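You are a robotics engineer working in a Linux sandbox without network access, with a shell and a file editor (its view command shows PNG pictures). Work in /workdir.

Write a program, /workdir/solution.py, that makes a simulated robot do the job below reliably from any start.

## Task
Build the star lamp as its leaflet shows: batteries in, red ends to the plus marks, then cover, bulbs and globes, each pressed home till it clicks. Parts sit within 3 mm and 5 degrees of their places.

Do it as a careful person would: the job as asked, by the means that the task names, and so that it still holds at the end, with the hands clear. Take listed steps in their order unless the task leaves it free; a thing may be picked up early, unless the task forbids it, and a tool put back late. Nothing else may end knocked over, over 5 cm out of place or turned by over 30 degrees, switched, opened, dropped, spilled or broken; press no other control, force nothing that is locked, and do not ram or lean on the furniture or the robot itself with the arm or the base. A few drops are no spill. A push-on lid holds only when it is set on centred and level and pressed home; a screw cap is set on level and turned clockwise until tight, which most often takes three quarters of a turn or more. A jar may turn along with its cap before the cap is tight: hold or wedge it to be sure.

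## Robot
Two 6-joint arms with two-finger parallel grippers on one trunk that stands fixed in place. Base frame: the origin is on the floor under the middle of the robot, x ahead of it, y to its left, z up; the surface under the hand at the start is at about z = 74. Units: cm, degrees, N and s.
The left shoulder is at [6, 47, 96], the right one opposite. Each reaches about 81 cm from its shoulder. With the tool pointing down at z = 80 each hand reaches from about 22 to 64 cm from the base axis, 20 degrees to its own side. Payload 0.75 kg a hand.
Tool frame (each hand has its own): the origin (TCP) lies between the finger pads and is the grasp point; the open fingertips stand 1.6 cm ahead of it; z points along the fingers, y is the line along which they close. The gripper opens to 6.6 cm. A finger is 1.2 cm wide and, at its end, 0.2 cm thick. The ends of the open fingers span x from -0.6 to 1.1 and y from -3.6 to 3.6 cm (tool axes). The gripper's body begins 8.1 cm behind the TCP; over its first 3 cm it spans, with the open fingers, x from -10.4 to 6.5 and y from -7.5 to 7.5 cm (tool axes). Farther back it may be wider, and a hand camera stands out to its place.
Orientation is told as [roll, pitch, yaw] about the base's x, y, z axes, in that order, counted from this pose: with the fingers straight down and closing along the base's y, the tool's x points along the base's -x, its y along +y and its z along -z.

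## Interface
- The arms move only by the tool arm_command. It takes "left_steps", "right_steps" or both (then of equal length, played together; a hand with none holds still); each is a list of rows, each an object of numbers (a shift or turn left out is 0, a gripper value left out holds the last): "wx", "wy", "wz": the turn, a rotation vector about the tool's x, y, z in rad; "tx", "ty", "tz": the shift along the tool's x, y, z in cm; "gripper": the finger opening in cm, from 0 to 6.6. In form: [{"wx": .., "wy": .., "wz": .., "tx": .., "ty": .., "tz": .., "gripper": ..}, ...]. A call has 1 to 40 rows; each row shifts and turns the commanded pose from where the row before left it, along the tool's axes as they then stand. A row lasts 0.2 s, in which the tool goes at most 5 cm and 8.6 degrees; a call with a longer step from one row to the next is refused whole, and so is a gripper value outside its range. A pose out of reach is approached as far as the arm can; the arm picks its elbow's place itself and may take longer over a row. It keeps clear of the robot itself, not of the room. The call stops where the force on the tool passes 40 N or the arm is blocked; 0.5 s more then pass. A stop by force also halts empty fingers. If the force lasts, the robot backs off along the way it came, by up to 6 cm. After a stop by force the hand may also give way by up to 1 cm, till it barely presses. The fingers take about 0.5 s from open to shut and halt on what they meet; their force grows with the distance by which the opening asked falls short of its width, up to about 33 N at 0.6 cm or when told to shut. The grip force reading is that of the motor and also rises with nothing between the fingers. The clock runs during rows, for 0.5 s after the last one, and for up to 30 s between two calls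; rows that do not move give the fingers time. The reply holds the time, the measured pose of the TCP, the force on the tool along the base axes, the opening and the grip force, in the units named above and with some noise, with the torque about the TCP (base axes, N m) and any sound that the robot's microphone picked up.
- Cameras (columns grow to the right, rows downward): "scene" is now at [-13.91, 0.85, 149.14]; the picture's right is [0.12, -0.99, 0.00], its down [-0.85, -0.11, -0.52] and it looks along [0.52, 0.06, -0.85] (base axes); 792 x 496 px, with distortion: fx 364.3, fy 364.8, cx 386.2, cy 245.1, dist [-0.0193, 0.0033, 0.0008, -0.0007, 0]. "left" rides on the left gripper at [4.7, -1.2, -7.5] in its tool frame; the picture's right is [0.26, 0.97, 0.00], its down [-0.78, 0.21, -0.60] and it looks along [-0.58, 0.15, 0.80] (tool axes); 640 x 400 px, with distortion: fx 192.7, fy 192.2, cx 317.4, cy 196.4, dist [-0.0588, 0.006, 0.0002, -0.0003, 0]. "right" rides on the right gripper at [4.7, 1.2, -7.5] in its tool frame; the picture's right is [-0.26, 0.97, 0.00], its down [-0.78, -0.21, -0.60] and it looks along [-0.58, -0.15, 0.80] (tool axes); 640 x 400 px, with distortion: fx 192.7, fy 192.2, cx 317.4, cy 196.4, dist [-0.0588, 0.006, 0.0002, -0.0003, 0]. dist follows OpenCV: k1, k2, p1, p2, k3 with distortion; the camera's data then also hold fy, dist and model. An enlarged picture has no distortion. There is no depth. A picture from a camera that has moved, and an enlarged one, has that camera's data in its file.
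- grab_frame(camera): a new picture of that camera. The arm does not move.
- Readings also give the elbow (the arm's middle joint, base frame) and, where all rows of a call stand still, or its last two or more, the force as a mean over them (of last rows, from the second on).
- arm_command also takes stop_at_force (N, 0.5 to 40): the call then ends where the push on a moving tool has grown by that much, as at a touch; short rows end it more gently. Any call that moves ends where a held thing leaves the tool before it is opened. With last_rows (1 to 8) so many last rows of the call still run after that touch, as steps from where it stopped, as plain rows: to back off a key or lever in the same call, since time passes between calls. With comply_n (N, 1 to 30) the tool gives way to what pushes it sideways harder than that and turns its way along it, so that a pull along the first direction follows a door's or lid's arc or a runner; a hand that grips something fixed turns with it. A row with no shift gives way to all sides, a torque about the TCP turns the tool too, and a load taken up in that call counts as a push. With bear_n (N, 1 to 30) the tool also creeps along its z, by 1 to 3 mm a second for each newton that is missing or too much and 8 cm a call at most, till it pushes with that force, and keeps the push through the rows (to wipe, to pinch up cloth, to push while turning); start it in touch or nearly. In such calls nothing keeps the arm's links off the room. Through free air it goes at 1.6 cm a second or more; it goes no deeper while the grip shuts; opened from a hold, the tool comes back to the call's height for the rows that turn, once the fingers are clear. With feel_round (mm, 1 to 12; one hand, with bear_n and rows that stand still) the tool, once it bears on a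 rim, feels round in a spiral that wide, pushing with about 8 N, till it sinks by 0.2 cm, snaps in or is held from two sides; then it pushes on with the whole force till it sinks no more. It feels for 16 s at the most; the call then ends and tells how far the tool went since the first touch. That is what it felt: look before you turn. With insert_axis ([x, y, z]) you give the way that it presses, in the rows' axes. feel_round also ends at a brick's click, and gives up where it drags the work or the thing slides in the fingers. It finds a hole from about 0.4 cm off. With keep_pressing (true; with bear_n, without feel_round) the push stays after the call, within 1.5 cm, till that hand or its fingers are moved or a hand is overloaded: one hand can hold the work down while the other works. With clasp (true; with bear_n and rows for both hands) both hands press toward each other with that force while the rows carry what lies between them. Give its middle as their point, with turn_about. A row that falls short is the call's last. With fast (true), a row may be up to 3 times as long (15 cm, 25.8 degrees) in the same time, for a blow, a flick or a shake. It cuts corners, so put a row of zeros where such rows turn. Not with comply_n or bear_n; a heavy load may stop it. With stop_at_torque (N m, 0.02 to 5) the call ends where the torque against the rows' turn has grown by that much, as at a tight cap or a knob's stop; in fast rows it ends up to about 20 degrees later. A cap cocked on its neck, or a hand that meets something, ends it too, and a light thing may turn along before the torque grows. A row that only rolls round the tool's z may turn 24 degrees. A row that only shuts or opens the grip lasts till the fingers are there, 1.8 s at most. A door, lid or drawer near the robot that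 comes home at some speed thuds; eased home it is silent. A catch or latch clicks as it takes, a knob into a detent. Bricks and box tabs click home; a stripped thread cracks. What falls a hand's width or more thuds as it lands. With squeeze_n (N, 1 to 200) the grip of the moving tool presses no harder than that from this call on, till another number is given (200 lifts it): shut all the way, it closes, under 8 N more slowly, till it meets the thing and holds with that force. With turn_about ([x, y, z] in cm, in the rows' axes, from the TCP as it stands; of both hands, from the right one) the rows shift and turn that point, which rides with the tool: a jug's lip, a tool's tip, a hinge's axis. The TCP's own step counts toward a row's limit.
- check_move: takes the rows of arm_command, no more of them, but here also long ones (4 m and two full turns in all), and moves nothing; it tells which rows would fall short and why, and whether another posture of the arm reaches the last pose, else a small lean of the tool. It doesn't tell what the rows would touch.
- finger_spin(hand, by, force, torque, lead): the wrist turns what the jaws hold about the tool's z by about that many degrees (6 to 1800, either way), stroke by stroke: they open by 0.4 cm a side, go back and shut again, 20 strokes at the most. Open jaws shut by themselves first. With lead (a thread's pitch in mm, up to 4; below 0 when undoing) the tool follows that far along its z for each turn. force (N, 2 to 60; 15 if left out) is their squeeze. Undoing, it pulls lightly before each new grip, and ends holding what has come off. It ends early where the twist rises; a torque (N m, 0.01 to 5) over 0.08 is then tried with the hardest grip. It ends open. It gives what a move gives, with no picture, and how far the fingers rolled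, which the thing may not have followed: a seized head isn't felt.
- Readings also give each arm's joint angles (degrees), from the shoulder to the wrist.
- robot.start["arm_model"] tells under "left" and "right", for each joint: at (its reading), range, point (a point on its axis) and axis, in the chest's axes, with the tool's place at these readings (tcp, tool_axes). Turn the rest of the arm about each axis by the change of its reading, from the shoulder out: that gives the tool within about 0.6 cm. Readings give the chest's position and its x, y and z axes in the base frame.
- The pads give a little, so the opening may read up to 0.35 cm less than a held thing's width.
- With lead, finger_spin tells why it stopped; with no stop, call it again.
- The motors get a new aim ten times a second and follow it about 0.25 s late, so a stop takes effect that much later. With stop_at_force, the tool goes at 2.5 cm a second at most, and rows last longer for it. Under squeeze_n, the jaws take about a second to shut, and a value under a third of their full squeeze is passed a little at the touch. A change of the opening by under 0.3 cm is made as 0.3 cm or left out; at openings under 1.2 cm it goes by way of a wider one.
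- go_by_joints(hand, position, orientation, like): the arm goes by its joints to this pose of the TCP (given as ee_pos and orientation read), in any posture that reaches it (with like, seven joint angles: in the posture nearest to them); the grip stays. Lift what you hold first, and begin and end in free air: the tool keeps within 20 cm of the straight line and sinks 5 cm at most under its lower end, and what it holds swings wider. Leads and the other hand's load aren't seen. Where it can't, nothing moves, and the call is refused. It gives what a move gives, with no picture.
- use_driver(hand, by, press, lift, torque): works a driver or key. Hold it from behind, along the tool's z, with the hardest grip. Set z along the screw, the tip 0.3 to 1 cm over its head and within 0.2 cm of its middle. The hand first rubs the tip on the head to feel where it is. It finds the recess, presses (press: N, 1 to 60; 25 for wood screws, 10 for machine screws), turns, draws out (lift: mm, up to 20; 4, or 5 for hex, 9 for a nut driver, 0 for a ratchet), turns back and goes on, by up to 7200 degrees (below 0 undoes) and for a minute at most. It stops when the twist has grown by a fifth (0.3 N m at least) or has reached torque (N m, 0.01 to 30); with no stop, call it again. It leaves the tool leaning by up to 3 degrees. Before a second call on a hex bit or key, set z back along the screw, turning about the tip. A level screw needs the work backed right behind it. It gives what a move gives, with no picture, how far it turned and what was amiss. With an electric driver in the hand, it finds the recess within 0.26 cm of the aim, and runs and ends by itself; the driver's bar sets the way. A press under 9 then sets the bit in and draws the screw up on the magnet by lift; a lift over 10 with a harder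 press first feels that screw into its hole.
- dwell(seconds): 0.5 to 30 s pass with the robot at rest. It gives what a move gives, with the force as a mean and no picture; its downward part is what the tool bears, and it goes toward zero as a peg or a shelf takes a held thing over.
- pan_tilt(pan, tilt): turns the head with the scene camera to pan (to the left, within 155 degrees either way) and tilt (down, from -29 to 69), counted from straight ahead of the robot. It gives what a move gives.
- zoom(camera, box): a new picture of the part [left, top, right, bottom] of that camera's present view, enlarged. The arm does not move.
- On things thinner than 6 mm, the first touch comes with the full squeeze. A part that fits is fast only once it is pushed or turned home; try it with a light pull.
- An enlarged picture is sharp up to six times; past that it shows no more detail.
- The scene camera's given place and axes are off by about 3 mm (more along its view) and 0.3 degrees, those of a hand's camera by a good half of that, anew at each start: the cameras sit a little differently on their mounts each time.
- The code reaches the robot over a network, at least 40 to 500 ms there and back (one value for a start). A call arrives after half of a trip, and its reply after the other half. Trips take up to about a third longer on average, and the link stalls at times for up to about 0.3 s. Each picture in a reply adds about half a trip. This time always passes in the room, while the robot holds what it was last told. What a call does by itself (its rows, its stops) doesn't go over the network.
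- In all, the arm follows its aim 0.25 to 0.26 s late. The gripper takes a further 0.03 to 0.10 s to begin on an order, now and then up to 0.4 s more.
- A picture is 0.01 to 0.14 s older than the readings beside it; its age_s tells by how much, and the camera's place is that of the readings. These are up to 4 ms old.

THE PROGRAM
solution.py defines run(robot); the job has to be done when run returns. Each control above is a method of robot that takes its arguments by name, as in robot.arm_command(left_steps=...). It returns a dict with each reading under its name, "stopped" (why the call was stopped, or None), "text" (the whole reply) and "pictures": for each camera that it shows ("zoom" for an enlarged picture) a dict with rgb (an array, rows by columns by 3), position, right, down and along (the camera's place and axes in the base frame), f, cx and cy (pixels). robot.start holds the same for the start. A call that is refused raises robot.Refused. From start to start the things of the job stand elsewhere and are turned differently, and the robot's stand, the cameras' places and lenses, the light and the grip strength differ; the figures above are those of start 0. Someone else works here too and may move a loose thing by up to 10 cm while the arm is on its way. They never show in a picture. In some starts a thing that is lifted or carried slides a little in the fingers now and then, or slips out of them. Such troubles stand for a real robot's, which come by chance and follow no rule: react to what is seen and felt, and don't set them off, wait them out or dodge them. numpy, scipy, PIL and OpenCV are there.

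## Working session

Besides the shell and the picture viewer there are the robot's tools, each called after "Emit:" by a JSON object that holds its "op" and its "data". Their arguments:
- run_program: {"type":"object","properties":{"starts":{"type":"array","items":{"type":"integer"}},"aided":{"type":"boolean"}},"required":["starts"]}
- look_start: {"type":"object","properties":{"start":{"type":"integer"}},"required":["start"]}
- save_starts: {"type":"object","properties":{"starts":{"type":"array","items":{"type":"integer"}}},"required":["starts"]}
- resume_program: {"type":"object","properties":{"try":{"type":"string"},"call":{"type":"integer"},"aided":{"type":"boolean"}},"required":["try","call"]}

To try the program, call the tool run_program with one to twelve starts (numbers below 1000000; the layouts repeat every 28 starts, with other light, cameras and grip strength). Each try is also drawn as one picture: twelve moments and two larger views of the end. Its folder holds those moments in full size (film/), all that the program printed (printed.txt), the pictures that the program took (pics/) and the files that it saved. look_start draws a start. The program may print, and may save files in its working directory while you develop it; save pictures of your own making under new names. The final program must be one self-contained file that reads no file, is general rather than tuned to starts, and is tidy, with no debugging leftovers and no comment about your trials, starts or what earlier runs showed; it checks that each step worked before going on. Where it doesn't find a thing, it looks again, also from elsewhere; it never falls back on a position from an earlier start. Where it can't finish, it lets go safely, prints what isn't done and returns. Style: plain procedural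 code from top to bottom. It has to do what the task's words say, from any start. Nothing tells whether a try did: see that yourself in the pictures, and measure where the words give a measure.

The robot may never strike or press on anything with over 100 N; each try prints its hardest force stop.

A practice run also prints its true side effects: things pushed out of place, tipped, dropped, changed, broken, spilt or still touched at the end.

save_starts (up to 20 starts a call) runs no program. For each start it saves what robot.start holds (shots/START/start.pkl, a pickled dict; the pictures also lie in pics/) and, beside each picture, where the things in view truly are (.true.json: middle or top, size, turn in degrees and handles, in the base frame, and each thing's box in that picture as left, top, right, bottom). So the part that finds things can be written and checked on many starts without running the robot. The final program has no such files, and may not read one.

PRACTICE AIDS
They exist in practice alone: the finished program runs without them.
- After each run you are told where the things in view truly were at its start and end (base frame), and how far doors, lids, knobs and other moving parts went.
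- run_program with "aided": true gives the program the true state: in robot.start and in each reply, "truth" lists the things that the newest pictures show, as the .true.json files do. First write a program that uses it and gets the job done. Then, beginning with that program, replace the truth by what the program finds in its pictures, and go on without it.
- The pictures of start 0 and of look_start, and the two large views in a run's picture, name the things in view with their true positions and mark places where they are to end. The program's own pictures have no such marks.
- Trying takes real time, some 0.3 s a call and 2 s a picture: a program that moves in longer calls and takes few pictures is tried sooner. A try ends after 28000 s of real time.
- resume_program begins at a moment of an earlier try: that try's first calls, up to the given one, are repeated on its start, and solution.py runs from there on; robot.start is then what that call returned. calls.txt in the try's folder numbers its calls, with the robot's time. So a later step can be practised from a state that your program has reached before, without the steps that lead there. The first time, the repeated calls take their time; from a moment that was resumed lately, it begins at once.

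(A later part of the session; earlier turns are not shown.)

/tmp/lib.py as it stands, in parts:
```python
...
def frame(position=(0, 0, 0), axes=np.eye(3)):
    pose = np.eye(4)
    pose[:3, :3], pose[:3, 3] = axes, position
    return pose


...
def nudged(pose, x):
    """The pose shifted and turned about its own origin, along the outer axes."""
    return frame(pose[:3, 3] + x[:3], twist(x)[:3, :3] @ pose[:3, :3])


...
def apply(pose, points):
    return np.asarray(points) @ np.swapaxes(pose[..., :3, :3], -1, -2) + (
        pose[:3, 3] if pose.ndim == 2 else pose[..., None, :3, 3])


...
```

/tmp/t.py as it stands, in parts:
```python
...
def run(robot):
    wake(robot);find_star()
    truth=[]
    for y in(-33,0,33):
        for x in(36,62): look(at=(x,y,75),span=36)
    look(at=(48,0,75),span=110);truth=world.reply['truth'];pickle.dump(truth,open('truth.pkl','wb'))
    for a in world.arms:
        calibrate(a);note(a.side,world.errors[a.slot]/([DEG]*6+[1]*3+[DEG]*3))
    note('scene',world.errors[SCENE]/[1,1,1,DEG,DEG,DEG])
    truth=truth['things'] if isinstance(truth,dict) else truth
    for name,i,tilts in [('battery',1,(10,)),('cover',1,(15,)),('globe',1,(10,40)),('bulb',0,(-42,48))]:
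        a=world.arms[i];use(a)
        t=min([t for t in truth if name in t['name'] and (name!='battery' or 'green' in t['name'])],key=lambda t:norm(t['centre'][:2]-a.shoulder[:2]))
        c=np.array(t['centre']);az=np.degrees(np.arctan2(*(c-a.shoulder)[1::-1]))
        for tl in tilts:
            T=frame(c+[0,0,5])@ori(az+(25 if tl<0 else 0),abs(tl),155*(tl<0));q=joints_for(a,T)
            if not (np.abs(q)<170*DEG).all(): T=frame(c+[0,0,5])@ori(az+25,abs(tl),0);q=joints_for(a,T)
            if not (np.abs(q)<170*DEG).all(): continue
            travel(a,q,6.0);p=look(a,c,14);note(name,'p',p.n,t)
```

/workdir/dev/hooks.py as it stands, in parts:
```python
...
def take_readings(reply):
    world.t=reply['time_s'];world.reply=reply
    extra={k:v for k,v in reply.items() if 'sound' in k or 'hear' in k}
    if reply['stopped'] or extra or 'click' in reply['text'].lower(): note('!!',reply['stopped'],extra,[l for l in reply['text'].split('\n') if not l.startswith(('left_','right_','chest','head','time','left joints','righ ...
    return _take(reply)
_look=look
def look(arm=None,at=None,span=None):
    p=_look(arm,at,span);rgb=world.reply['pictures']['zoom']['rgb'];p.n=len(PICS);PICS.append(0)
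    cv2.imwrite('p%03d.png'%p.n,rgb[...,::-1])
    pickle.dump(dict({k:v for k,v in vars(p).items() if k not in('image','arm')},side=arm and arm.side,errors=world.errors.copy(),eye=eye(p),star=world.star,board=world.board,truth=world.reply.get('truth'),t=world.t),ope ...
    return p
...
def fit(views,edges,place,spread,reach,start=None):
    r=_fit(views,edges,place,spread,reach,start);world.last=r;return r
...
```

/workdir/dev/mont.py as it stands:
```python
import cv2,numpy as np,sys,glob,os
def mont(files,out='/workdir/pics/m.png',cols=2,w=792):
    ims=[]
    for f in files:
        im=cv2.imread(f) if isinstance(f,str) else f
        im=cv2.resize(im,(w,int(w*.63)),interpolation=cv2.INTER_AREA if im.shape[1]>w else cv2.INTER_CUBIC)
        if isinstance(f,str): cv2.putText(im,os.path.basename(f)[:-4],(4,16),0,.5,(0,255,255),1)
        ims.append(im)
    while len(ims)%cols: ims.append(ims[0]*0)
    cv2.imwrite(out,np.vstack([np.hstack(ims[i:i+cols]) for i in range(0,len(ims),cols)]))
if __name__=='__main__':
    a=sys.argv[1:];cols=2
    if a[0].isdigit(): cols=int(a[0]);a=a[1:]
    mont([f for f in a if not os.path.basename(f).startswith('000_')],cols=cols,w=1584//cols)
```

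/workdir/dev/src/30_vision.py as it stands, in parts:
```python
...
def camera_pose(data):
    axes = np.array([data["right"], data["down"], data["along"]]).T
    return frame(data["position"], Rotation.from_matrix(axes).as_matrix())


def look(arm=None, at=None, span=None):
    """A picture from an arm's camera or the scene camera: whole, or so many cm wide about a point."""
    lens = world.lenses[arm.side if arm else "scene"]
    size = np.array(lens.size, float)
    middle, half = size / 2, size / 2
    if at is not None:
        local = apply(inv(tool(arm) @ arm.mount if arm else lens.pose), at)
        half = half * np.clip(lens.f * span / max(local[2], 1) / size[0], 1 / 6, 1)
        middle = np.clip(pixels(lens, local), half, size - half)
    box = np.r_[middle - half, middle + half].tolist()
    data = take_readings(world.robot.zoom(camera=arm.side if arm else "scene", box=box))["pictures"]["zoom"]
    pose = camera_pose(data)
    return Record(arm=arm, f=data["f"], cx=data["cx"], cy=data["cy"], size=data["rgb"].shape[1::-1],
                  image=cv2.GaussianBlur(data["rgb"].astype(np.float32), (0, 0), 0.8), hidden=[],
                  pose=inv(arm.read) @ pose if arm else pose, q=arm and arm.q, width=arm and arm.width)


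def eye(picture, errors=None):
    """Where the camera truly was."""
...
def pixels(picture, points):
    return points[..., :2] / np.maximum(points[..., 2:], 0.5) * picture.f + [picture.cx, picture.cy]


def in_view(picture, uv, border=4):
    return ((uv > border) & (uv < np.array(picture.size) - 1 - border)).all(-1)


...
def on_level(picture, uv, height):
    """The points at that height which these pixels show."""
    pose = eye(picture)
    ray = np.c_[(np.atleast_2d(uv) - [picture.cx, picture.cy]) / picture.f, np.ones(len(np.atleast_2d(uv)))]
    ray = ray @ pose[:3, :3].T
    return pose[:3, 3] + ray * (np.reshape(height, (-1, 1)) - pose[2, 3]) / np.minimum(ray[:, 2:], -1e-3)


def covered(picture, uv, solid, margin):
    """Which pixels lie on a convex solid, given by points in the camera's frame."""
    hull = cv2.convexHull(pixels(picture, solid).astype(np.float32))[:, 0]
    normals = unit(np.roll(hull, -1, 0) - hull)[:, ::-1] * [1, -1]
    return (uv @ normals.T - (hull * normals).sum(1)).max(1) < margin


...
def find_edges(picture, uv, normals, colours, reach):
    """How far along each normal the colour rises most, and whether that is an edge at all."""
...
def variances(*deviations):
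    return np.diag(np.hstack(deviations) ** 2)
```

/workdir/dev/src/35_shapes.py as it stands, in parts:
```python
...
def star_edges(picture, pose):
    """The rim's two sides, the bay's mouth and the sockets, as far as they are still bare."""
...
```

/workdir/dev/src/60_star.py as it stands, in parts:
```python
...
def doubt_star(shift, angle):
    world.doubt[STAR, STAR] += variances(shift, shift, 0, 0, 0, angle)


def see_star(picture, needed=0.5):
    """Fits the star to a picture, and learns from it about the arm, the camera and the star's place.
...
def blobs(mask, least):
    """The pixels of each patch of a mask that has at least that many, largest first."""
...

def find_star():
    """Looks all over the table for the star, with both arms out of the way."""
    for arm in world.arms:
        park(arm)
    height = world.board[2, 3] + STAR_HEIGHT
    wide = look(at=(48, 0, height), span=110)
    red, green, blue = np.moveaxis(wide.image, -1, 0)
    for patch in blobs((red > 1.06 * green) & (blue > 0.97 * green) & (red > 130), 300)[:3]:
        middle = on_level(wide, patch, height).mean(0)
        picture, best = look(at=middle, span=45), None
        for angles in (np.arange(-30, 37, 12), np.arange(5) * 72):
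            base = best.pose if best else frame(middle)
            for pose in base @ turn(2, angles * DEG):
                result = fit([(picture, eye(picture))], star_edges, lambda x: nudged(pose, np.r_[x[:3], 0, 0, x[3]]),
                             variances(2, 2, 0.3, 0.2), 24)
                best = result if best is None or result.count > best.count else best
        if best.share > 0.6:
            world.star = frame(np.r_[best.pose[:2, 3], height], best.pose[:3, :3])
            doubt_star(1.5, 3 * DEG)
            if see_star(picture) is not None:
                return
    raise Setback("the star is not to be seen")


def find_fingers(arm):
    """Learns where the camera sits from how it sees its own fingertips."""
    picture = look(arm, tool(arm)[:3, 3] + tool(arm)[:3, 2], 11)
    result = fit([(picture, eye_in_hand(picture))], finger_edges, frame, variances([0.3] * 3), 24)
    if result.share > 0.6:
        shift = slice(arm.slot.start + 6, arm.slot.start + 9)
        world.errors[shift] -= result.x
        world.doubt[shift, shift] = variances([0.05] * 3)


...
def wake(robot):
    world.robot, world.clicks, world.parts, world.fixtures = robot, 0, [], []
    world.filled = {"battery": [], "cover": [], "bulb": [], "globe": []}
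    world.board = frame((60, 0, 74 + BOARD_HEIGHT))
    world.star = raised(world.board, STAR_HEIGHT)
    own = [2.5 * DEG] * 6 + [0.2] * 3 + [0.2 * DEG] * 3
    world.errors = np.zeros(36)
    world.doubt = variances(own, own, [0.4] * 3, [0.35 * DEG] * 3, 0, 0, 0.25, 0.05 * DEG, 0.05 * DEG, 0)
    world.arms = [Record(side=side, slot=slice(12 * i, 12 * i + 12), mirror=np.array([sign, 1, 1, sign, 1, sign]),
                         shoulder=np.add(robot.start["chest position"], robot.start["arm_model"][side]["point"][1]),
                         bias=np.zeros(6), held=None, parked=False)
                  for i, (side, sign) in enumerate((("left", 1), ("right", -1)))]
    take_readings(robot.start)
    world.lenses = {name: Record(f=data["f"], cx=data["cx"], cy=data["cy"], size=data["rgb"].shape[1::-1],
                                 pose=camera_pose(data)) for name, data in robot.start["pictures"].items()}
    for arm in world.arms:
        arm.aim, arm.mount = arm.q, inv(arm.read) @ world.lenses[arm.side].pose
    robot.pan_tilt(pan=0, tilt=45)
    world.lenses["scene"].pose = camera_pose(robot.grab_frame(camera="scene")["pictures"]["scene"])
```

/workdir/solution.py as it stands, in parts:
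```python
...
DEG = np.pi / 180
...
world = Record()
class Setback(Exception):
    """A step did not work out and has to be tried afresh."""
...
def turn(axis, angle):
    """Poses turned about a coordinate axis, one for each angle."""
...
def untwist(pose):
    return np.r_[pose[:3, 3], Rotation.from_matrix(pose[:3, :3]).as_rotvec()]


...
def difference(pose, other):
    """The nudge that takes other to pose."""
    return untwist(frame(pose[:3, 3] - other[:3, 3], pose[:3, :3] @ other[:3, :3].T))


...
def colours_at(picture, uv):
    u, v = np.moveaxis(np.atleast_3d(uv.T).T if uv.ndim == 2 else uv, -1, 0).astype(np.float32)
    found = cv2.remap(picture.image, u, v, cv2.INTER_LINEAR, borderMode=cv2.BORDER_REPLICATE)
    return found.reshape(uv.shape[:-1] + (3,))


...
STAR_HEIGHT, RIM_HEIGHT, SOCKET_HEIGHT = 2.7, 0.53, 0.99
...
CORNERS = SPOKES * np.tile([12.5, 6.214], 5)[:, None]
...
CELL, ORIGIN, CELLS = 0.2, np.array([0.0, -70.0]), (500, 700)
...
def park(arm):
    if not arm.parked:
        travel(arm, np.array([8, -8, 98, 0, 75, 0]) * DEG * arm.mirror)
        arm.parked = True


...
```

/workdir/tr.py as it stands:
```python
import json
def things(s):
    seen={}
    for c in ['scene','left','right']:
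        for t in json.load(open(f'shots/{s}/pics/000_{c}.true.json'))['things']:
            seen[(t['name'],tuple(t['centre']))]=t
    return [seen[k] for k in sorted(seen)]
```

```bash
cd /workdir; python3 - <<'E'
import re
def sub(f,a,b):
    s=open(f).read();assert a in s,(f,a);open(f,'w').write(s.replace(a,b))
sub('dev/src/30_vision.py','''    data = take_readings(world.robot.zoom(camera=arm.side if arm else "scene", box=box))["pictures"]["zoom"]
    pose = camera_pose(data)
''','''    data = world.robot.zoom(camera=arm.side if arm else "scene", box=box)["pictures"]["zoom"]
    lens.pose = camera_pose(data)
''')
sub('dev/src/30_vision.py','pose=inv(arm.read) @ pose if arm else pose','pose=arm.mount if arm else lens.pose')
sub('dev/src/60_star.py','''    world.lenses["scene"].pose = camera_pose(robot.grab_frame(camera="scene")["pictures"]["scene"])
''','')
sub('dev/src/60_star.py','''    wide = look(at=(48, 0, height), span=110)
''','''    wide = look()
''')
sub('dev/hooks.py',"p=_look(arm,at,span);rgb=world.reply['pictures']['zoom']['rgb']","z=world.robot.zoom\n    def zz(**k): world.pic=z(**k);return world.pic\n    real=world.robot;world.robot=Record(zoom=zz)\n    try: p=_look(arm,at,span)\n    finally: world.robot=real\n    rgb=world.pic['pictures']['zoom']['rgb']")
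sub('dev/hooks.py',"world.reply.get('truth')","world.pic.get('truth')")
sub('/tmp/t.py',"world.reply['truth']","world.pic['truth']")
E
cat > dev/sub.py <<'E'
def sub(f,a,b,n=1):
    import glob
    f=f if '/' in f else glob.glob('/workdir/dev/src/%s*'%f)[0]
    s=open(f).read();assert s.count(a)>=1,(f,a);assert n==0 or s.count(a)==n,(f,a,s.count(a));open(f,'w').write(s.replace(a,b))
E
cat dev/src/[12356]*.py dev/hooks.py /tmp/t.py > solution.py
```

```text
(no output)
```

Emit:
{"op": "run_program", "data": {"starts": [2], "aided": true}}

```text
start 2: the program crashed; ended at 9 s after 7 calls; force stops 0; side effects: none; picture: runs/019_start2/film.png
truly, at the start (base frame, cm): marquee star middle [56.1, -5.0, 76.7], turned -90.0 degrees; green battery middle [48.3, -43.4, 75.6], turned -107.0 degrees; green battery middle [34.7, -26.6, 74.7], turned 49.0 degrees; battery cover middle [48.1, -34.9, 75.9], turned -77.0 degrees; amber bulb middle [30.6, -16.9, 74.7], turned 17.0 degrees; amber bulb middle [49.7, 28.2, 75.5], turned -80.0 degrees; amber bulb middle [41.5, 14.4, 75.6], turned 43.0 degrees; amber bulb middle [46.0, 26.4, 75.5], turned -1.0 degrees; amber bulb middle [42.2, 26.4, 75.6], turned 67.0 degrees; white globe middle [64.5, 22.2, 76.7], turned -138.0 degrees; white globe middle [58.6, 26.2, 76.7], turned 123.0 degrees; white globe middle [64.9, -37.8, 76.7], turned 49.0 degrees; white globe middle [56.6, -41.3, 76.7], turned -71.0 degrees; white globe middle [67.7, -25.4, 76.7], turned -90.0 degrees; star lamp board middle [56.2, -5.0, 74.9], turned -90.0 degrees
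truly, at the end (base frame, cm): marquee star middle [56.1, -5.0, 76.7], turned -90.0 degrees; green battery middle [48.3, -43.4, 75.6], turned -107.0 degrees; green battery middle [34.7, -26.6, 74.7], turned 49.0 degrees; battery cover middle [48.1, -34.9, 75.9], turned -77.0 degrees; amber bulb middle [30.6, -16.9, 74.7], turned 17.0 degrees; amber bulb middle [49.7, 28.2, 75.5], turned -80.0 degrees; amber bulb middle [41.5, 14.4, 75.6], turned 43.0 degrees; amber bulb middle [46.0, 26.4, 75.5], turned -1.0 degrees; amber bulb middle [42.2, 26.4, 75.6], turned 67.0 degrees; white globe middle [64.5, 22.2, 76.7], turned -138.0 degrees; white globe middle [58.6, 26.2, 76.7], turned 123.0 degrees; white globe middle [64.9, -37.8, 76.7], turned 49.0 degrees; white globe middle [56.6, -41.3, 76.7], turned -71.0 degrees; white globe middle [67.7, -25.4, 76.7], turned -90.0 degrees
Traceback (most recent call last):
  File "solution.py", line 703, in run
    wake(robot);find_star()
                ~~~~~~~~~^^
  File "solution.py", line 618, in find_star
    raise Setback("the star is not to be seen")
<run_path>.Setback: the star is not to be seen
```

```bash
cd /workdir; cut -c1-230 runs/019_start2/log.txt
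```

```text
(no output)
```

```bash
cd /workdir; cat > dev/off.py <<'E'
import glob,pickle,sys,time,os
sys.path.insert(0,'/workdir/dev')
for f in sorted(glob.glob('/workdir/dev/src/*.py')): exec(compile(open(f).read(),f,'exec'))
np.set_printoptions(precision=2,suppress=True,linewidth=170)
from mont import mont
world.filled={"battery": [], "cover": [], "bulb": [], "globe": []};world.parts=[];world.fixtures=[]
if 'fitted_parts' not in globals(): fitted_parts=lambda:[]
world.arms=[Record(side=s,slot=slice(12*i,12*i+12),mirror=np.array([g,1,1,g,1,g]),shoulder=np.array([6,47*g,96.]),bias=np.zeros(6),held=None,parked=True) for i,(s,g) in enumerate((('left',1),('right',-1)))]
def rdir(run,s=None): return glob.glob('/workdir/runs/%03d_start%s'%(run,'*' if s is None else s))[0]
def load(d,n,state=True):
    r=pickle.load(open(d+'/p%03d.pkl'%n,'rb'));rgb=cv2.imread(d+'/p%03d.png'%n)[...,::-1]
    p=Record(**r);p.arm={None:None,'left':world.arms[0],'right':world.arms[1]}[r['side']];p.rgb=rgb;p.hidden=[]
    p.image=cv2.GaussianBlur(rgb.astype(np.float32),(0,0),.8)
    if state:
        world.errors=r['errors'].copy();world.star=r['star'];world.board=r['board']
        if 'filled' in r: world.filled=r['filled']
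    return p
def dots(p,T,e,im=None,col=(0,255,0),check=True):
    im=np.ascontiguousarray(p.rgb[...,::-1]).copy() if im is None else im
    uv=pixels(p,apply(T,e[0]));ok=in_view(p,uv)
    for s in p.hidden: ok&=~covered(p,uv,s,2+p.f/150)
    if not ok.any(): return im
    d,f=find_edges(p,uv[ok],e[1][ok],e[2][ok],3)
    for u,g in zip(uv[ok],f&(np.abs(d)<1.5)): cv2.circle(im,tuple(np.round(u*8).astype(int).tolist()),10,col if g or not check else (0,0,255),-1,cv2.LINE_AA,3)
    return im
E
cat > /tmp/a.py <<'E'
exec(open('/workdir/dev/off.py').read())
d=rdir(19);w=load(d,0);p=load(d,1);red,green,blue=np.moveaxis(w.image,-1,0)
m=(red > 1.06 * green) & (blue > 0.97 * green) & (red > 130)
print([on_level(w,b,77.6).mean(0) for b in blobs(m,300)])
T=frame((54.9,-5,77.6));r=fit([(p,eye(p))],star_edges,lambda x:nudged(T,np.r_[x[:3],0,0,x[3]]),variances(2,2,.3,.2),24);print(r.x,r.share)
T=inv(eye(p))@r.pose
mont([w.rgb[...,::-1].copy(),np.uint8(m[...,None]*np.ones(3)*255),dots(p,T,star_edges(p,T))],cols=3,w=528)
E
python3 /tmp/a.py
```

```text
[array([190.41,  40.29,  77.6 ]), array([204.07, 135.02,  77.6 ]), array([ 46.14, -34.5 ,  77.6 ]), array([156.47, 115.12,  77.6 ])]
[0. 0. 0. 0.] 0.0
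```

View /workdir/pics/m.png

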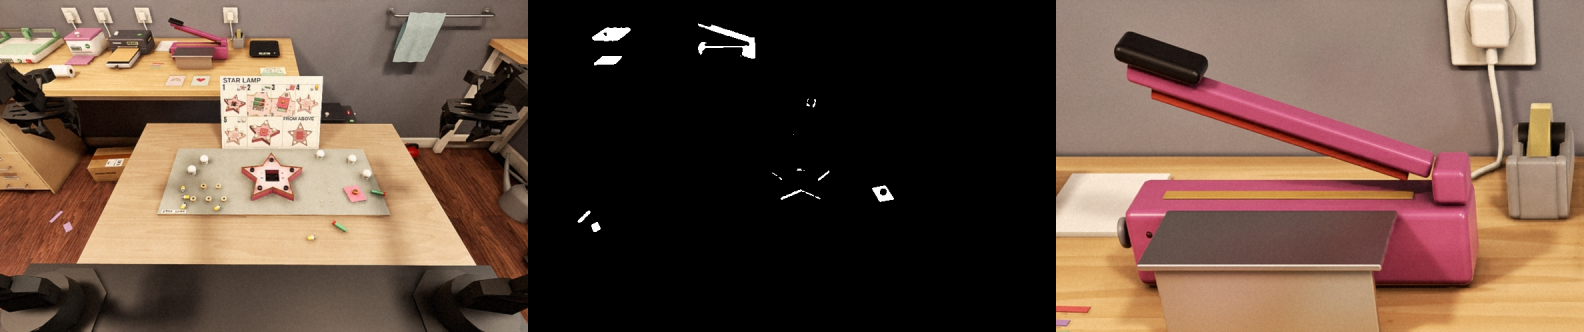

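```bash
cd /workdir; python3 - <<'E'
import sys;sys.path.insert(0,'dev')
from sub import sub
s=open('dev/src/60_star.py').read()
a=s.index('def find_star():');b=s.index('def find_fingers')
s=s[:a]+'''def spot_star(picture):
    """The likeliest pose of the star: where a bright face lies within a dark rim of its shape."""
    height = world.star[2, 3] + RIM_HEIGHT / 2
    x, y = np.mgrid[15:90:CELL, -50:50:CELL]
    plan = colours_at(picture, pixels(picture, apply(inv(eye(picture)), np.dstack([x, y, x * 0 + height]))))
    found = []
    for angle in np.arange(-36, 36, 4) * DEG:
        bands = [cv2.fillPoly(np.zeros((131, 131), np.float32),
                              [np.round(apply(turn(2, angle), CORNERS * size)[:, 1::-1] / CELL + 65).astype(np.int32)], 1)
                 for size in (1.0, 0.93, 0.89, 0.8)]
        rim, face = bands[0] - bands[1], bands[2] - bands[3]
        match = cv2.matchTemplate(np.log(plan[..., 2] + 30), face / face.sum() - rim / rim.sum(), cv2.TM_CCORR)
        cell = np.unravel_index(np.argmax(match), match.shape)
        middle = tuple(np.add(cell, 65))
        found.append((match[cell], frame((x[middle], y[middle], world.star[2, 3])) @ turn(2, angle)))
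    return max(found, key=lambda item: item[0])[1]


def find_star():
    """Looks all over the table for the star, with both arms out of the way."""
    for arm in world.arms:
        park(arm)
    for span in (110, 80):
        spotted = spot_star(look(at=(52, 0, world.star[2, 3]), span=span))
        picture = look(at=spotted[:3, 3], span=45)
        poses = spotted @ turn(2, np.arange(5) * 72 * DEG)
        if world.filled["cover"]:
            poses = [min(poses, key=lambda pose: norm(difference(pose, world.star)[3:]))]
        best = max((fit([(picture, eye(picture))], star_edges, lambda x: nudged(pose, np.r_[x[:3], 0, 0, x[3]]),
                        variances(1, 1, 0.1, 0.1), 16) for pose in poses), key=lambda result: result.count)
        if best.share > 0.5:
            world.star = best.pose
            doubt_star(1.5, 3 * DEG)
            if see_star(picture) is not None:
                return
    raise Setback("the star is not to be seen")


'''+s[b:]
open('dev/src/60_star.py','w').write(s)
sub('60','''    robot.pan_tilt(pan=0, tilt=45)
''','''    robot.pan_tilt(pan=0, tilt=45)
    look()
''')
E
cat > /tmp/a.py <<'E'
exec(open('/workdir/dev/off.py').read())
world.errors=np.zeros(36);world.star=frame((0,0,77.6));t=time.time()
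for s in range(30):
    c=pickle.load(open(f'shots/{s}/start.pkl','rb'))['pictures']['scene']
    p=Record(arm=None,f=c['f'],cx=c['cx'],cy=c['cy'],pose=camera_pose(c),image=cv2.GaussianBlur(c['rgb'].astype(np.float32),(0,0),.8))
    T=spot_star(p);print(untwist(T)[[0,1,5]].round(1),end=' ')
print(time.time()-t)
E
python3 /tmp/a.py; cat dev/src/[12356]*.py dev/hooks.py /tmp/t.py > solution.py
```

```text
[56.  0.  0.] [55.4  0.6  0. ] [54.8 -5.6  0. ] [55.   1.2  0. ] [54.2 -0.4  0. ] [60.  -4.8  0. ] [55.   0.2  0. ] [55.6 -4.8  0. ] [55.4 -0.8  0. ] [55.  -4.8  0. ] [55.6  1.2  0. ] [54.8  0.4  0. ] [54.6  0.2  0. ] [54.   0.4  0. ] [54.8  0.   0. ] [61.4 -4.4  0. ] [55.2 -9.2  0. ] [55.  -5.2  0. ] [60.   5.2  0. ] [55.6 10.2  0. ] [55.6 -0.2  0. ] [55.   0.6  0. ] [55.   5.4  0. ] [54.6 10.4  0. ] [55.4  0.4  0. ] [58.6 11.  -0.6] [56.  5.  0.] [55.  0.  0.] [54.8 -0.6  0. ] [55.2  0.4  0. ] 0.8654494285583496
```

Emit:
{"op": "run_program", "data": {"starts": [2], "aided": true}}

```text
start 2: the program ran to its end; ended at 106 s after 46 calls; force stops 0; side effects: none; picture: runs/020_start2/film.png
truly, at the start (base frame, cm): marquee star middle [56.1, -5.0, 76.7], turned -90.0 degrees; green battery middle [48.3, -43.4, 75.6], turned -107.0 degrees; green battery middle [34.7, -26.6, 74.7], turned 49.0 degrees; battery cover middle [48.1, -34.9, 75.9], turned -77.0 degrees; amber bulb middle [30.6, -16.9, 74.7], turned 17.0 degrees; amber bulb middle [49.7, 28.2, 75.5], turned -80.0 degrees; amber bulb middle [41.5, 14.4, 75.6], turned 43.0 degrees; amber bulb middle [46.0, 26.4, 75.5], turned -1.0 degrees; amber bulb middle [42.2, 26.4, 75.6], turned 67.0 degrees; white globe middle [64.5, 22.2, 76.7], turned -138.0 degrees; white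 globe middle [58.6, 26.2, 76.7], turned 123.0 degrees; white globe middle [64.9, -37.8, 76.7], turned 49.0 degrees; white globe middle [56.6, -41.3, 76.7], turned -71.0 degrees; white globe middle [67.7, -25.4, 76.7], turned -90.0 degrees; star lamp board middle [56.2, -5.0, 74.9], turned -90.0 degrees
truly, at the end (base frame, cm): marquee star middle [56.1, -5.0, 76.7], turned -90.0 degrees; green battery middle [48.3, -43.4, 75.6], turned -107.0 degrees; green battery middle [34.7, -26.6, 74.7], turned 49.0 degrees; battery cover middle [48.1, -34.9, 75.9], turned -77.0 degrees; amber bulb middle [30.6, -16.9, 74.7], turned 17.0 degrees; amber bulb middle [49.7, 28.2, 75.5], turned -80.0 degrees; amber bulb middle [41.5, 14.4, 75.6], turned 43.0 degrees; amber bulb middle [46.0, 26.4, 75.5], turned -1.0 degrees; amber bulb middle [42.2, 26.4, 75.6], turned 67.0 degrees; white globe middle [64.5, 22.2, 76.7], turned -138.0 degrees; white globe middle [58.6, 26.2, 76.7], turned 123.0 degrees; white globe middle [64.9, -37.8, 76.7], turned 49.0 degrees; white globe middle [56.6, -41.3, 76.7], turned -71.0 degrees; white globe middle [67.7, -25.4, 76.7], turned -90.0 degrees; star lamp board middle [56.2, -5.0, 74.9], turned -90.0 degrees
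```

```bash
cd /workdir; cut -c1-230 runs/020_start2/log.txt
```

```text
    8 star p2 ok 351 0.84 [-0.17  0.02  0.19] [-0.12 -0.   -0.05] -> [54.63 -5.57 77.75 -0.    0.   -0.27] cpu 0.0
   16 star p11 ok 148 0.86 [-0.68  0.21 -0.58] [ 0.61 -0.41 -1.73] -> [54.62 -5.42 77.71 -0.    0.   -0.25] cpu 0.0
   24 star p12 ok 69 0.82 [ 0.43  0.82 -0.53] [ 1.6  -0.08  0.84] -> [54.58 -5.42 77.68 -0.01  0.   -0.22] cpu 0.0
   29 star p13 ok 101 0.81 [-0.41 -0.3   0.05] [-0.65  0.21 -0.38] -> [54.63 -5.13 77.6  -0.01 -0.   -0.25] cpu 0.0
   35 star p14 ok 140 0.89 [ 0.13 -0.05  0.19] [-0.21 -0.27  0.28] -> [54.59 -5.26 77.53 -0.01 -0.   -0.23] cpu 0.0
   35 left [-0.02 -0.28  0.55 -1.55 -1.07  0.19  0.11  0.02 -0.21 -0.04 -0.07  0.  ]
   52 star p16 ok 129 0.81 [ 0.34 -0.1  -0.21] [-1.04 -1.98  1.24] -> [54.51 -5.33 77.49 -0.01 -0.   -0.27] cpu 0.0
   59 star p17 ok 128 0.81 [ 0.21 -0.34 -0.09] [-0.01 -0.    0.09] -> [54.56 -5.28 77.43 -0.   -0.   -0.27] cpu 0.2
   65 star p18 ok 132 0.86 [-0.12 -0.23 -0.11] [-0.02  0.18 -0.15] -> [54.56 -5.29 77.37 -0.   -0.01 -0.24] cpu 0.0
   71 star p19 ok 91 0.81 [0.22 0.14 0.25] [ 0.16 -0.48 -0.02] -> [54.61 -5.21 77.34  0.   -0.01 -0.28] cpu 0.0
   71 right [ 0.04  0.09  0.24  0.13  0.2   2.22 -0.    0.26 -0.08 -0.01 -0.18 -0.03]
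   71 scene [ 0.01  0.24 -0.41  0.18  0.06  0.01]
   80 battery p 20 {'name': 'green battery', 'centre': [34.7, -26.6, 74.7], 'size': [5.0, 1.4, 1.4], 'yaw': 49.0, 'tilt': 23, 'foot_top_z': [73.8, 75.7]}
   82 cover p 21 {'name': 'battery cover', 'centre': [48.1, -34.9, 75.9], 'size': [6.0, 7.0, 2.0], 'yaw': -77.0, 'tilt': 0, 'foot_top_z': [74.9, 76.9]}
   83 globe p 22 {'name': 'white globe', 'centre': [56.6, -41.3, 76.7], 'size': [3.2, 3.2, 3.7], 'yaw': -71.0, 'tilt': 0, 'foot_top_z': [74.9, 78.6]}
   86 globe p 23 {'name': 'white globe', 'centre': [56.6, -41.3, 76.7], 'size': [3.2, 3.2, 3.7], 'yaw': -71.0, 'tilt': 0, 'foot_top_z': [74.9, 78.6]}
   98 bulb p 24 {'name': 'amber bulb', 'centre': [42.2, 26.4, 75.6], 'size': [1.3, 1.3, 2.6], 'yaw': 67.0, 'tilt': 90, 'foot_top_z': [74.6, 76.5]}
  106 bulb p 25 {'name': 'amber bulb', 'centre': [42.2, 26.4, 75.6], 'size': [1.3, 1.3, 2.6], 'yaw': 67.0, 'tilt': 90, 'foot_top_z': [74.6, 76.5]}
```

```bash
cd /workdir; python3 dev/mont.py 3 runs/020_start2/p00[3-8].png runs/020_start2/p02[0-5].png
```

```text
(no output)
```

View /workdir/pics/m.png

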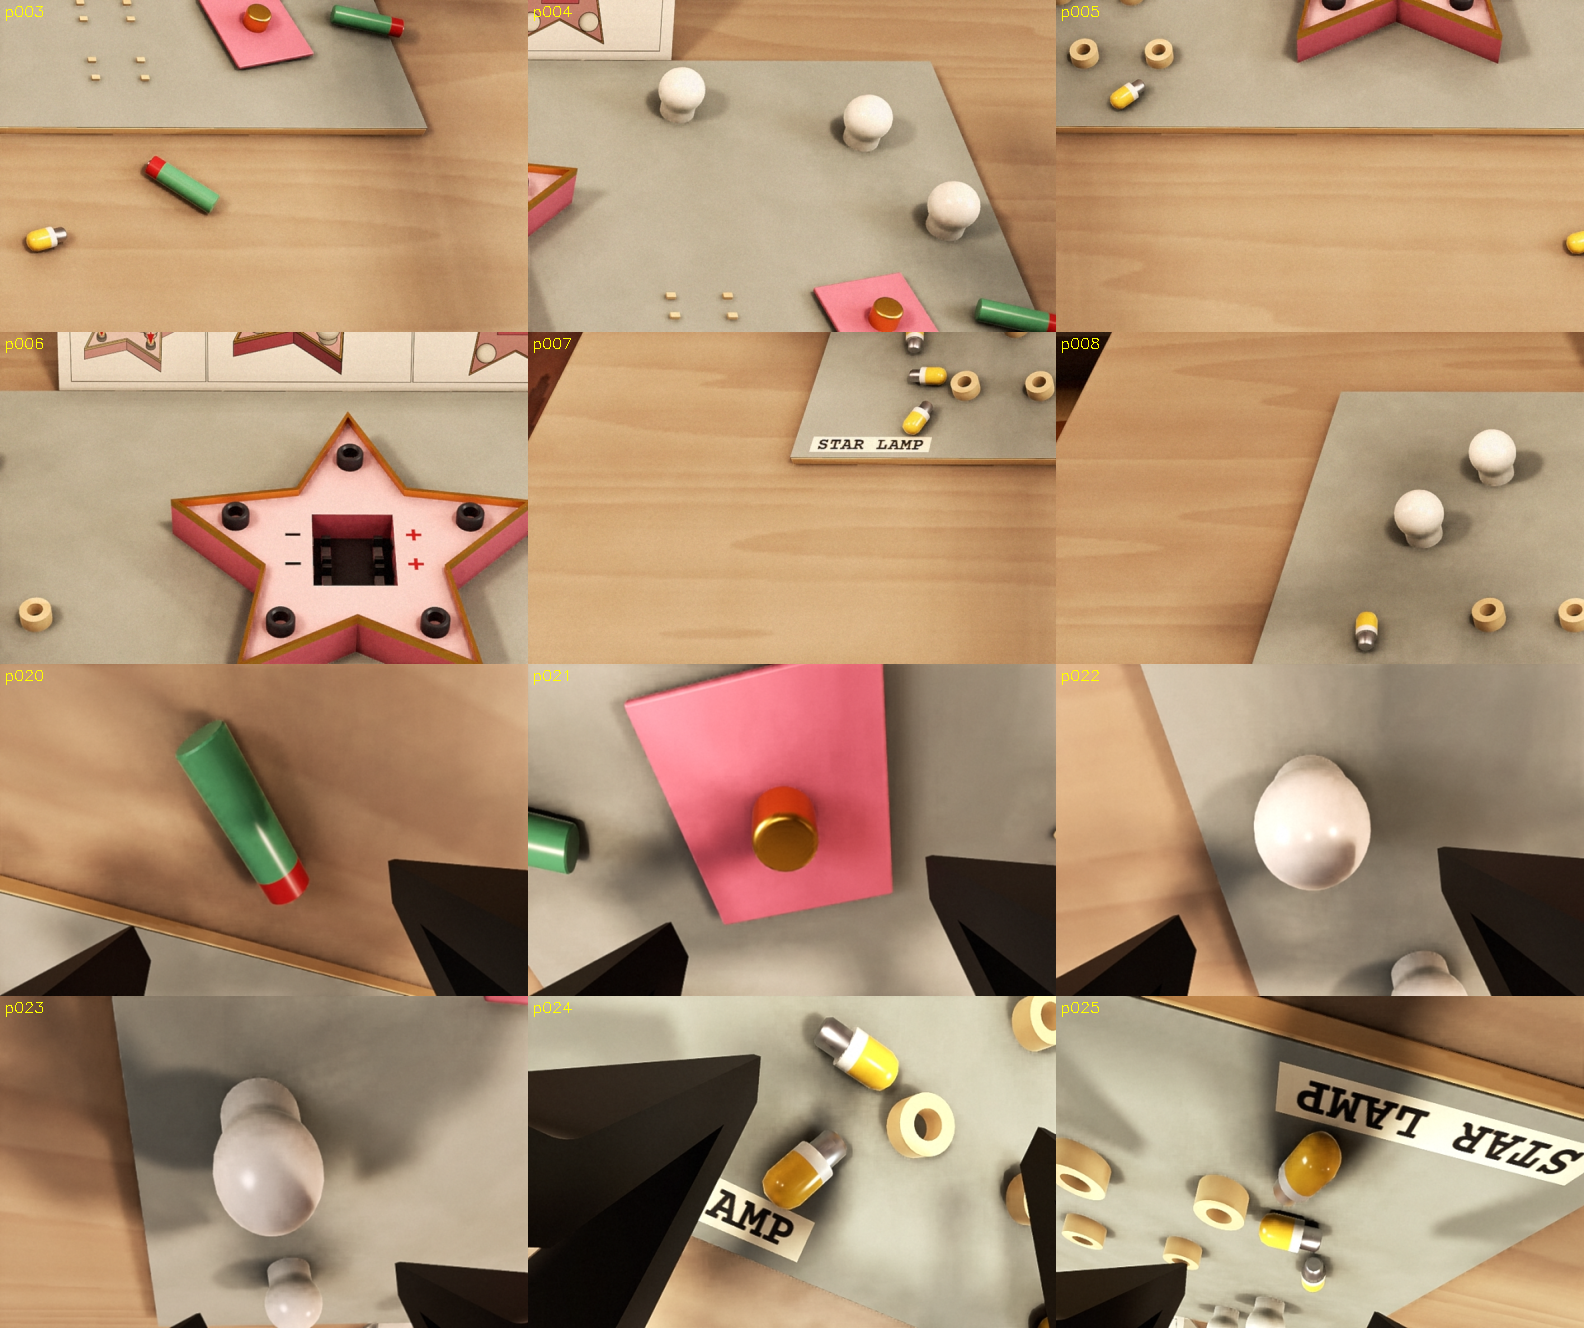

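```bash
cd /workdir; python3 -c "
from tr import things
for s in range(28):
    for t in things(s):
        z=t['centre'][2];n=t['name']
        if ('green' in n and z not in(74.7,75.6)) or ('bulb' in n and z not in(74.6,74.7,75.5,75.6)) or ('cover' in n and (z not in (75.9,75.0) or t['tilt'])) or('globe' in n and (z!=76.7 or t['tilt'])): print(s,n,t['centre'],t['yaw'],t['tilt'])
"
python3 - <<'E'
s=open('/tmp/t.py').read()
s=s.replace("""    for y in(-33,0,33):
        for x in(36,62): look(at=(x,y,75),span=36)
    look(at=(48,0,75),span=110);truth=world.pic['truth'];pickle.dump(truth,open('truth.pkl','wb'))""","""    for y in(-24,24):
        for x in(33,62): look(at=(x,y,75),span=60);truth+=world.pic['truth']
    pickle.dump(truth,open('truth.pkl','wb'))""").replace("    truth=truth['things'] if isinstance(truth,dict) else truth\n","")
open('/tmp/t.py','w').write(s)
import pickle;print(type(pickle.load(open('/workdir/runs/020_start2/truth.pkl','rb'))))
E
cat dev/src/[12356]*.py dev/hooks.py /tmp/t.py > solution.py
```

```text
6 green battery [38.3, -13.4, 75.4] 175.0 16
6 green battery [43.1, -22.7, 75.7] -122.0 3
9 green battery [37.2, -23.7, 75.2] -27.0 159
10 battery cover [37.9, -19.6, 75.7] 108.0 11
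12 battery cover [35.6, -24.1, 75.5] 51.0 7
13 green battery [38.2, -16.5, 75.4] -180.0 16
23 battery cover [36.1, -10.5, 75.5] 52.0 8
<class 'list'>
```

Emit:
{"op": "run_program", "data": {"starts": [6,9,10,12,15,19], "aided": true}}

```text
start 6: the program ran to its end; ended at 106 s after 44 calls; force stops 0; side effects: none; picture: runs/021_start6/film.png
truly, at the start (base frame, cm): marquee star middle [56.1, 0.0, 76.7], turned -90.0 degrees; green battery middle [43.1, -22.7, 75.7], turned -122.0 degrees; green battery middle [38.3, -13.4, 75.4], turned 175.0 degrees; battery cover middle [48.1, -33.4, 75.9], turned 9.0 degrees; amber bulb middle [41.6, 17.5, 75.5], turned -146.0 degrees; amber bulb middle [39.7, 34.7, 75.5], turned -42.0 degrees; amber bulb middle [49.4, 28.3, 75.5], turned 177.0 degrees; amber bulb middle [42.7, 26.2, 75.5], turned -98.0 degrees; amber bulb middle [43.7, 36.6, 75.5], turned 173.0 degrees; white globe middle [63.4, 35.5, 76.7], turned 85.0 degrees; white globe middle [57.6, 35.1, 76.7], turned 59.0 degrees; white globe middle [69.0, -19.9, 76.7], turned -47.0 degrees; white globe middle [58.7, -19.6, 76.7], turned 23.0 degrees; white globe middle [57.0, -32.1, 76.7], turned -164.0 degrees; star lamp board middle [56.2, 0.0, 74.9], turned -90.0 degrees
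truly, at the end (base frame, cm): marquee star middle [56.1, 0.0, 76.7], turned -90.0 degrees; green battery middle [43.1, -22.7, 75.7], turned -122.0 degrees; green battery middle [38.3, -13.4, 75.4], turned 175.0 degrees; battery cover middle [48.1, -33.4, 75.9], turned 9.0 degrees; amber bulb middle [41.6, 17.5, 75.5], turned -146.0 degrees; amber bulb middle [39.7, 34.7, 75.5], turned -42.0 degrees; amber bulb middle [49.4, 28.3, 75.5], turned 177.0 degrees; amber bulb middle [42.7, 26.2, 75.5], turned -98.0 degrees; amber bulb middle [43.7, 36.6, 75.5], turned 173.0 degrees; white globe middle [63.4, 35.5, 76.7], turned 85.0 degrees; white globe middle [57.6, 35.1, 76.7], turned 59.0 degrees; white globe middle [69.0, -19.9, 76.7], turned -47.0 degrees; white globe middle [58.7, -19.6, 76.7], turned 23.0 degrees; white globe middle [57.0, -32.1, 76.7], turned -164.0 degrees; star lamp board middle [56.2, 0.0, 74.9], turned -90.0 degrees

start 9: the program ran to its end; ended at 112 s after 43 calls; force stops 0; side effects: none; picture: runs/021_start9/film.png
truly, at the start (base frame, cm): marquee star middle [56.1, -5.0, 76.7], turned -90.0 degrees; green battery middle [37.2, -23.7, 75.2], turned -27.0 degrees; green battery middle [45.3, -29.3, 75.6], turned 122.0 degrees; battery cover middle [42.9, -38.2, 75.9], turned -10.0 degrees; amber bulb middle [44.4, 28.3, 75.5], turned -54.0 degrees; amber bulb middle [50.8, 11.7, 75.5], turned -27.0 degrees; amber bulb middle [30.6, 10.7, 74.6], turned 33.0 degrees; amber bulb middle [36.4, 11.8, 74.6], turned 104.0 degrees; amber bulb middle [46.6, 16.3, 75.6], turned -63.0 degrees; white globe middle [67.7, 17.2, 76.7], turned -173.0 degrees; white globe middle [63.4, 12.1, 76.7], turned 3.0 degrees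; white globe middle [56.8, -39.9, 76.7], turned -110.0 degrees; white globe middle [68.8, -20.4, 76.7], turned 42.0 degrees; white globe middle [53.8, -28.3, 76.7], turned -12.0 degrees; star lamp board middle [56.2, -5.0, 74.9], turned -90.0 degrees
truly, at the end (base frame, cm): marquee star middle [56.1, -5.0, 76.7], turned -90.0 degrees; green battery middle [37.2, -23.7, 75.2], turned -27.0 degrees; green battery middle [45.3, -29.3, 75.6], turned 122.0 degrees; battery cover middle [42.9, -38.2, 75.9], turned -10.0 degrees; amber bulb middle [44.4, 28.3, 75.5], turned -54.0 degrees; amber bulb middle [50.8, 11.7, 75.5], turned -27.0 degrees; amber bulb middle [30.6, 10.7, 74.6], turned 33.0 degrees; amber bulb middle [36.4, 11.8, 74.6], turned 104.0 degrees; amber bulb middle [46.6, 16.3, 75.6], turned -63.0 degrees; white globe middle [67.7, 17.2, 76.7], turned -173.0 degrees; white globe middle [63.4, 12.1, 76.7], turned 3.0 degrees; white globe middle [56.8, -39.9, 76.7], turned -110.0 degrees; white globe middle [68.8, -20.4, 76.7], turned 42.0 degrees; white globe middle [53.8, -28.3, 76.7], turned -12.0 degrees; star lamp board middle [56.2, -5.0, 74.9], turned -90.0 degrees

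start 10: the program ran to its end; ended at 127 s after 44 calls; force stops 0; side effects: none; picture: runs/021_start10/film.png
truly, at the start (base frame, cm): marquee star middle [56.1, 0.0, 76.7], turned -90.0 degrees; green battery middle [45.9, -25.5, 75.6], turned -84.0 degrees; green battery middle [50.7, -28.4, 75.6], turned -20.0 degrees; battery cover middle [37.9, -19.6, 75.7], turned 108.0 degrees; amber bulb middle [40.4, 16.9, 75.6], turned -16.0 degrees; amber bulb middle [48.2, 32.7, 75.6], turned -43.0 degrees; amber bulb middle [43.5, 19.9, 75.5], turned 44.0 degrees; amber bulb middle [45.2, 38.2, 75.5], turned -13.0 degrees; amber bulb middle [42.8, 33.5, 75.5], turned -19.0 degrees; white globe middle [58.2, 33.7, 76.7], turned 59.0 degrees; white globe middle [52.6, 36.1, 76.7], turned 59.0 degrees; white globe middle [70.9, -31.7, 76.7], turned -116.0 degrees; white globe middle [52.3, -37.6, 76.7], turned 42.0 degrees; white globe middle [59.4, -25.8, 76.7], turned -72.0 degrees; star lamp board middle [56.2, 0.0, 74.9], turned -90.0 degrees
truly, at the end (base frame, cm): marquee star middle [56.1, 0.0, 76.7], turned -90.0 degrees; green battery middle [40.6, -32.4, 75.6], turned -84.0 degrees; green battery middle [50.7, -28.4, 75.6], turned -20.0 degrees; battery cover middle [37.9, -19.6, 75.7], turned 108.0 degrees; amber bulb middle [40.4, 16.9, 75.6], turned -16.0 degrees; amber bulb middle [48.2, 32.7, 75.6], turned -43.0 degrees; amber bulb middle [43.5, 19.9, 75.5], turned 44.0 degrees; amber bulb middle [45.2, 38.2, 75.5], turned -13.0 degrees; amber bulb middle [42.8, 33.5, 75.5], turned -19.0 degrees; white globe middle [58.2, 33.7, 76.7], turned 59.0 degrees; white globe middle [52.6, 36.1, 76.7], turned 59.0 degrees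; white globe middle [70.9, -31.7, 76.7], turned -116.0 degrees; white globe middle [52.3, -37.6, 76.7], turned 42.0 degrees; white globe middle [59.4, -25.8, 76.7], turned -72.0 degrees; star lamp board middle [56.2, 0.0, 74.9], turned -90.0 degrees

start 12: the program ran to its end; ended at 110 s after 44 calls; force stops 0; side effects: none; picture: runs/021_start12/film.png
truly, at the start (base frame, cm): marquee star middle [56.1, 0.0, 76.7], turned -90.0 degrees; green battery middle [50.9, -37.1, 75.6], turned 87.0 degrees; green battery middle [46.5, -19.6, 75.6], turned 78.0 degrees; battery cover middle [35.6, -24.1, 75.5], turned 51.0 degrees; amber bulb middle [43.8, 21.8, 75.5], turned 64.0 degrees; amber bulb middle [42.3, 16.0, 75.5], turned -62.0 degrees; amber bulb middle [49.7, 31.8, 75.6], turned -25.0 degrees; amber bulb middle [46.7, 21.8, 75.5], turned -56.0 degrees; amber bulb middle [50.3, 36.1, 75.5], turned -82.0 degrees; white globe middle [65.9, 19.2, 76.7], turned 139.0 degrees; white globe middle [61.9, 25.0, 76.7], turned -139.0 degrees; white globe middle [67.0, -26.6, 76.7], turned -149.0 degrees; white globe middle [64.1, -34.5, 76.7], turned -72.0 degrees; white globe middle [56.6, -36.0, 76.7], turned -57.0 degrees
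truly, at the end (base frame, cm): marquee star middle [56.1, 0.0, 76.7], turned -90.0 degrees; green battery middle [50.9, -37.1, 75.6], turned 87.0 degrees; green battery middle [46.5, -19.6, 75.6], turned 78.0 degrees; battery cover middle [35.6, -24.1, 75.5], turned 51.0 degrees; amber bulb middle [43.8, 21.8, 75.5], turned 64.0 degrees; amber bulb middle [42.3, 16.0, 75.5], turned -62.0 degrees; amber bulb middle [49.7, 31.8, 75.6], turned -25.0 degrees; amber bulb middle [46.7, 21.8, 75.5], turned -56.0 degrees; amber bulb middle [50.3, 36.1, 75.5], turned -82.0 degrees; white globe middle [65.9, 19.2, 76.7], turned 139.0 degrees; white globe middle [61.9, 25.0, 76.7], turned -139.0 degrees; white globe middle [67.0, -26.6, 76.7], turned -149.0 degrees; white globe middle [64.1, -34.5, 76.7], turned -72.0 degrees; white globe middle [56.6, -36.0, 76.7], turned -57.0 degrees; star lamp board middle [56.2, 0.0, 74.9], turned -90.0 degrees; star lamp leaflet middle [83.3, 0.0, 87.3], turned -90.0 degrees

start 15: the program crashed; ended at 13 s after 8 calls; force stops 0; side effects: none; picture: runs/021_start15/film.png
truly, at the start (base frame, cm): marquee star middle [61.1, -5.0, 76.7], turned -90.0 degrees; green battery middle [33.2, -19.9, 74.7], turned -2.0 degrees; green battery middle [47.2, -40.7, 75.6], turned -15.0 degrees; battery cover middle [44.8, -29.3, 75.9], turned -104.0 degrees; amber bulb middle [47.4, 27.0, 75.5], turned -148.0 degrees; amber bulb middle [33.6, 18.3, 74.6], turned -133.0 degrees; amber bulb middle [56.1, 33.1, 75.5], turned 73.0 degrees; amber bulb middle [41.6, 17.0, 74.6], turned -47.0 degrees; amber bulb middle [50.7, 26.8, 75.5], turned 43.0 degrees; white globe middle [64.5, 25.2, 76.7], turned -84.0 degrees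; white globe middle [71.9, 21.2, 76.7], turned -150.0 degrees; white globe middle [76.7, -36.0, 76.7], turned -13.0 degrees; white globe middle [59.9, -38.5, 76.7], turned -137.0 degrees; white globe middle [69.2, -38.6, 76.7], turned 28.0 degrees; star lamp board middle [61.2, -5.0, 74.9], turned -90.0 degrees
truly, at the end (base frame, cm): marquee star middle [61.1, -5.0, 76.7], turned -90.0 degrees; green battery middle [33.2, -19.9, 74.7], turned -2.0 degrees; green battery middle [47.2, -40.7, 75.6], turned -15.0 degrees; battery cover middle [44.8, -29.3, 75.9], turned -104.0 degrees; amber bulb middle [47.4, 27.0, 75.5], turned -148.0 degrees; amber bulb middle [33.6, 18.3, 74.6], turned -133.0 degrees; amber bulb middle [56.1, 33.1, 75.5], turned 73.0 degrees; amber bulb middle [41.6, 17.0, 74.6], turned -47.0 degrees; amber bulb middle [50.7, 26.8, 75.5], turned 43.0 degrees; white globe middle [64.5, 25.2, 76.7], turned -84.0 degrees; white globe middle [71.9, 21.2, 76.7], turned -150.0 degrees; white globe middle [76.7, -36.0, 76.7], turned -13.0 degrees; white globe middle [59.9, -38.5, 76.7], turned -137.0 degrees; white globe middle [69.2, -38.6, 76.7], turned 28.0 degrees
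Traceback (most recent call last):
  File "solution.py", line 718, in run
    wake(robot);find_star()
                ~~~~~~~~~^^
  File "solution.py", line 632, in find_star
    raise Setback("the star is not to be seen")
<run_path>.Setback: the star is not to be seen

start 19: the program ran to its end; ended at 110 s after 45 calls; force stops 0; side effects: none; picture: runs/021_start19/film.png
truly, at the start (base frame, cm): marquee star middle [56.1, 10.0, 76.7], turned -90.0 degrees; green battery middle [29.2, -9.9, 74.7], turned 142.0 degrees; green battery middle [49.7, -18.7, 75.6], turned -73.0 degrees; battery cover middle [46.7, -27.4, 75.9], turned -5.0 degrees; amber bulb middle [33.5, 3.9, 74.6], turned 170.0 degrees; amber bulb middle [49.8, 37.1, 75.5], turned -72.0 degrees; amber bulb middle [39.8, 28.2, 75.5], turned 36.0 degrees; amber bulb middle [41.6, 47.8, 75.5], turned -54.0 degrees; amber bulb middle [47.3, 46.9, 75.5], turned -40.0 degrees; white globe middle [64.4, 44.8, 76.7], turned 89.0 degrees; white globe middle [63.1, 39.2, 76.7], turned -1.0 degrees; white globe middle [60.9, -26.2, 76.7], turned 12.0 degrees; white globe middle [55.0, -26.2, 76.7], turned -83.0 degrees; white globe middle [65.3, -18.3, 76.7], turned -71.0 degrees; star lamp board middle [56.2, 10.0, 74.9], turned -90.0 degrees
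truly, at the end (base frame, cm): marquee star middle [56.1, 10.0, 76.7], turned -90.0 degrees; green battery middle [29.2, -9.9, 74.7], turned 142.0 degrees; green battery middle [49.7, -18.7, 75.6], turned -73.0 degrees; battery cover middle [46.7, -27.4, 75.9], turned -5.0 degrees; amber bulb middle [33.5, 3.9, 74.6], turned 170.0 degrees; amber bulb middle [49.8, 37.1, 75.5], turned -72.0 degrees; amber bulb middle [39.8, 28.2, 75.5], turned 36.0 degrees; amber bulb middle [41.6, 47.8, 75.5], turned -54.0 degrees; amber bulb middle [47.3, 46.9, 75.5], turned -40.0 degrees; white globe middle [64.4, 44.8, 76.7], turned 89.0 degrees; white globe middle [63.1, 39.2, 76.7], turned -1.0 degrees; white globe middle [60.9, -26.2, 76.7], turned 12.0 degrees; white globe middle [55.0, -26.2, 76.7], turned -83.0 degrees; white globe middle [65.3, -18.3, 76.7], turned -71.0 degrees; star lamp board middle [56.2, 10.0, 74.9], turned -90.0 degrees
```

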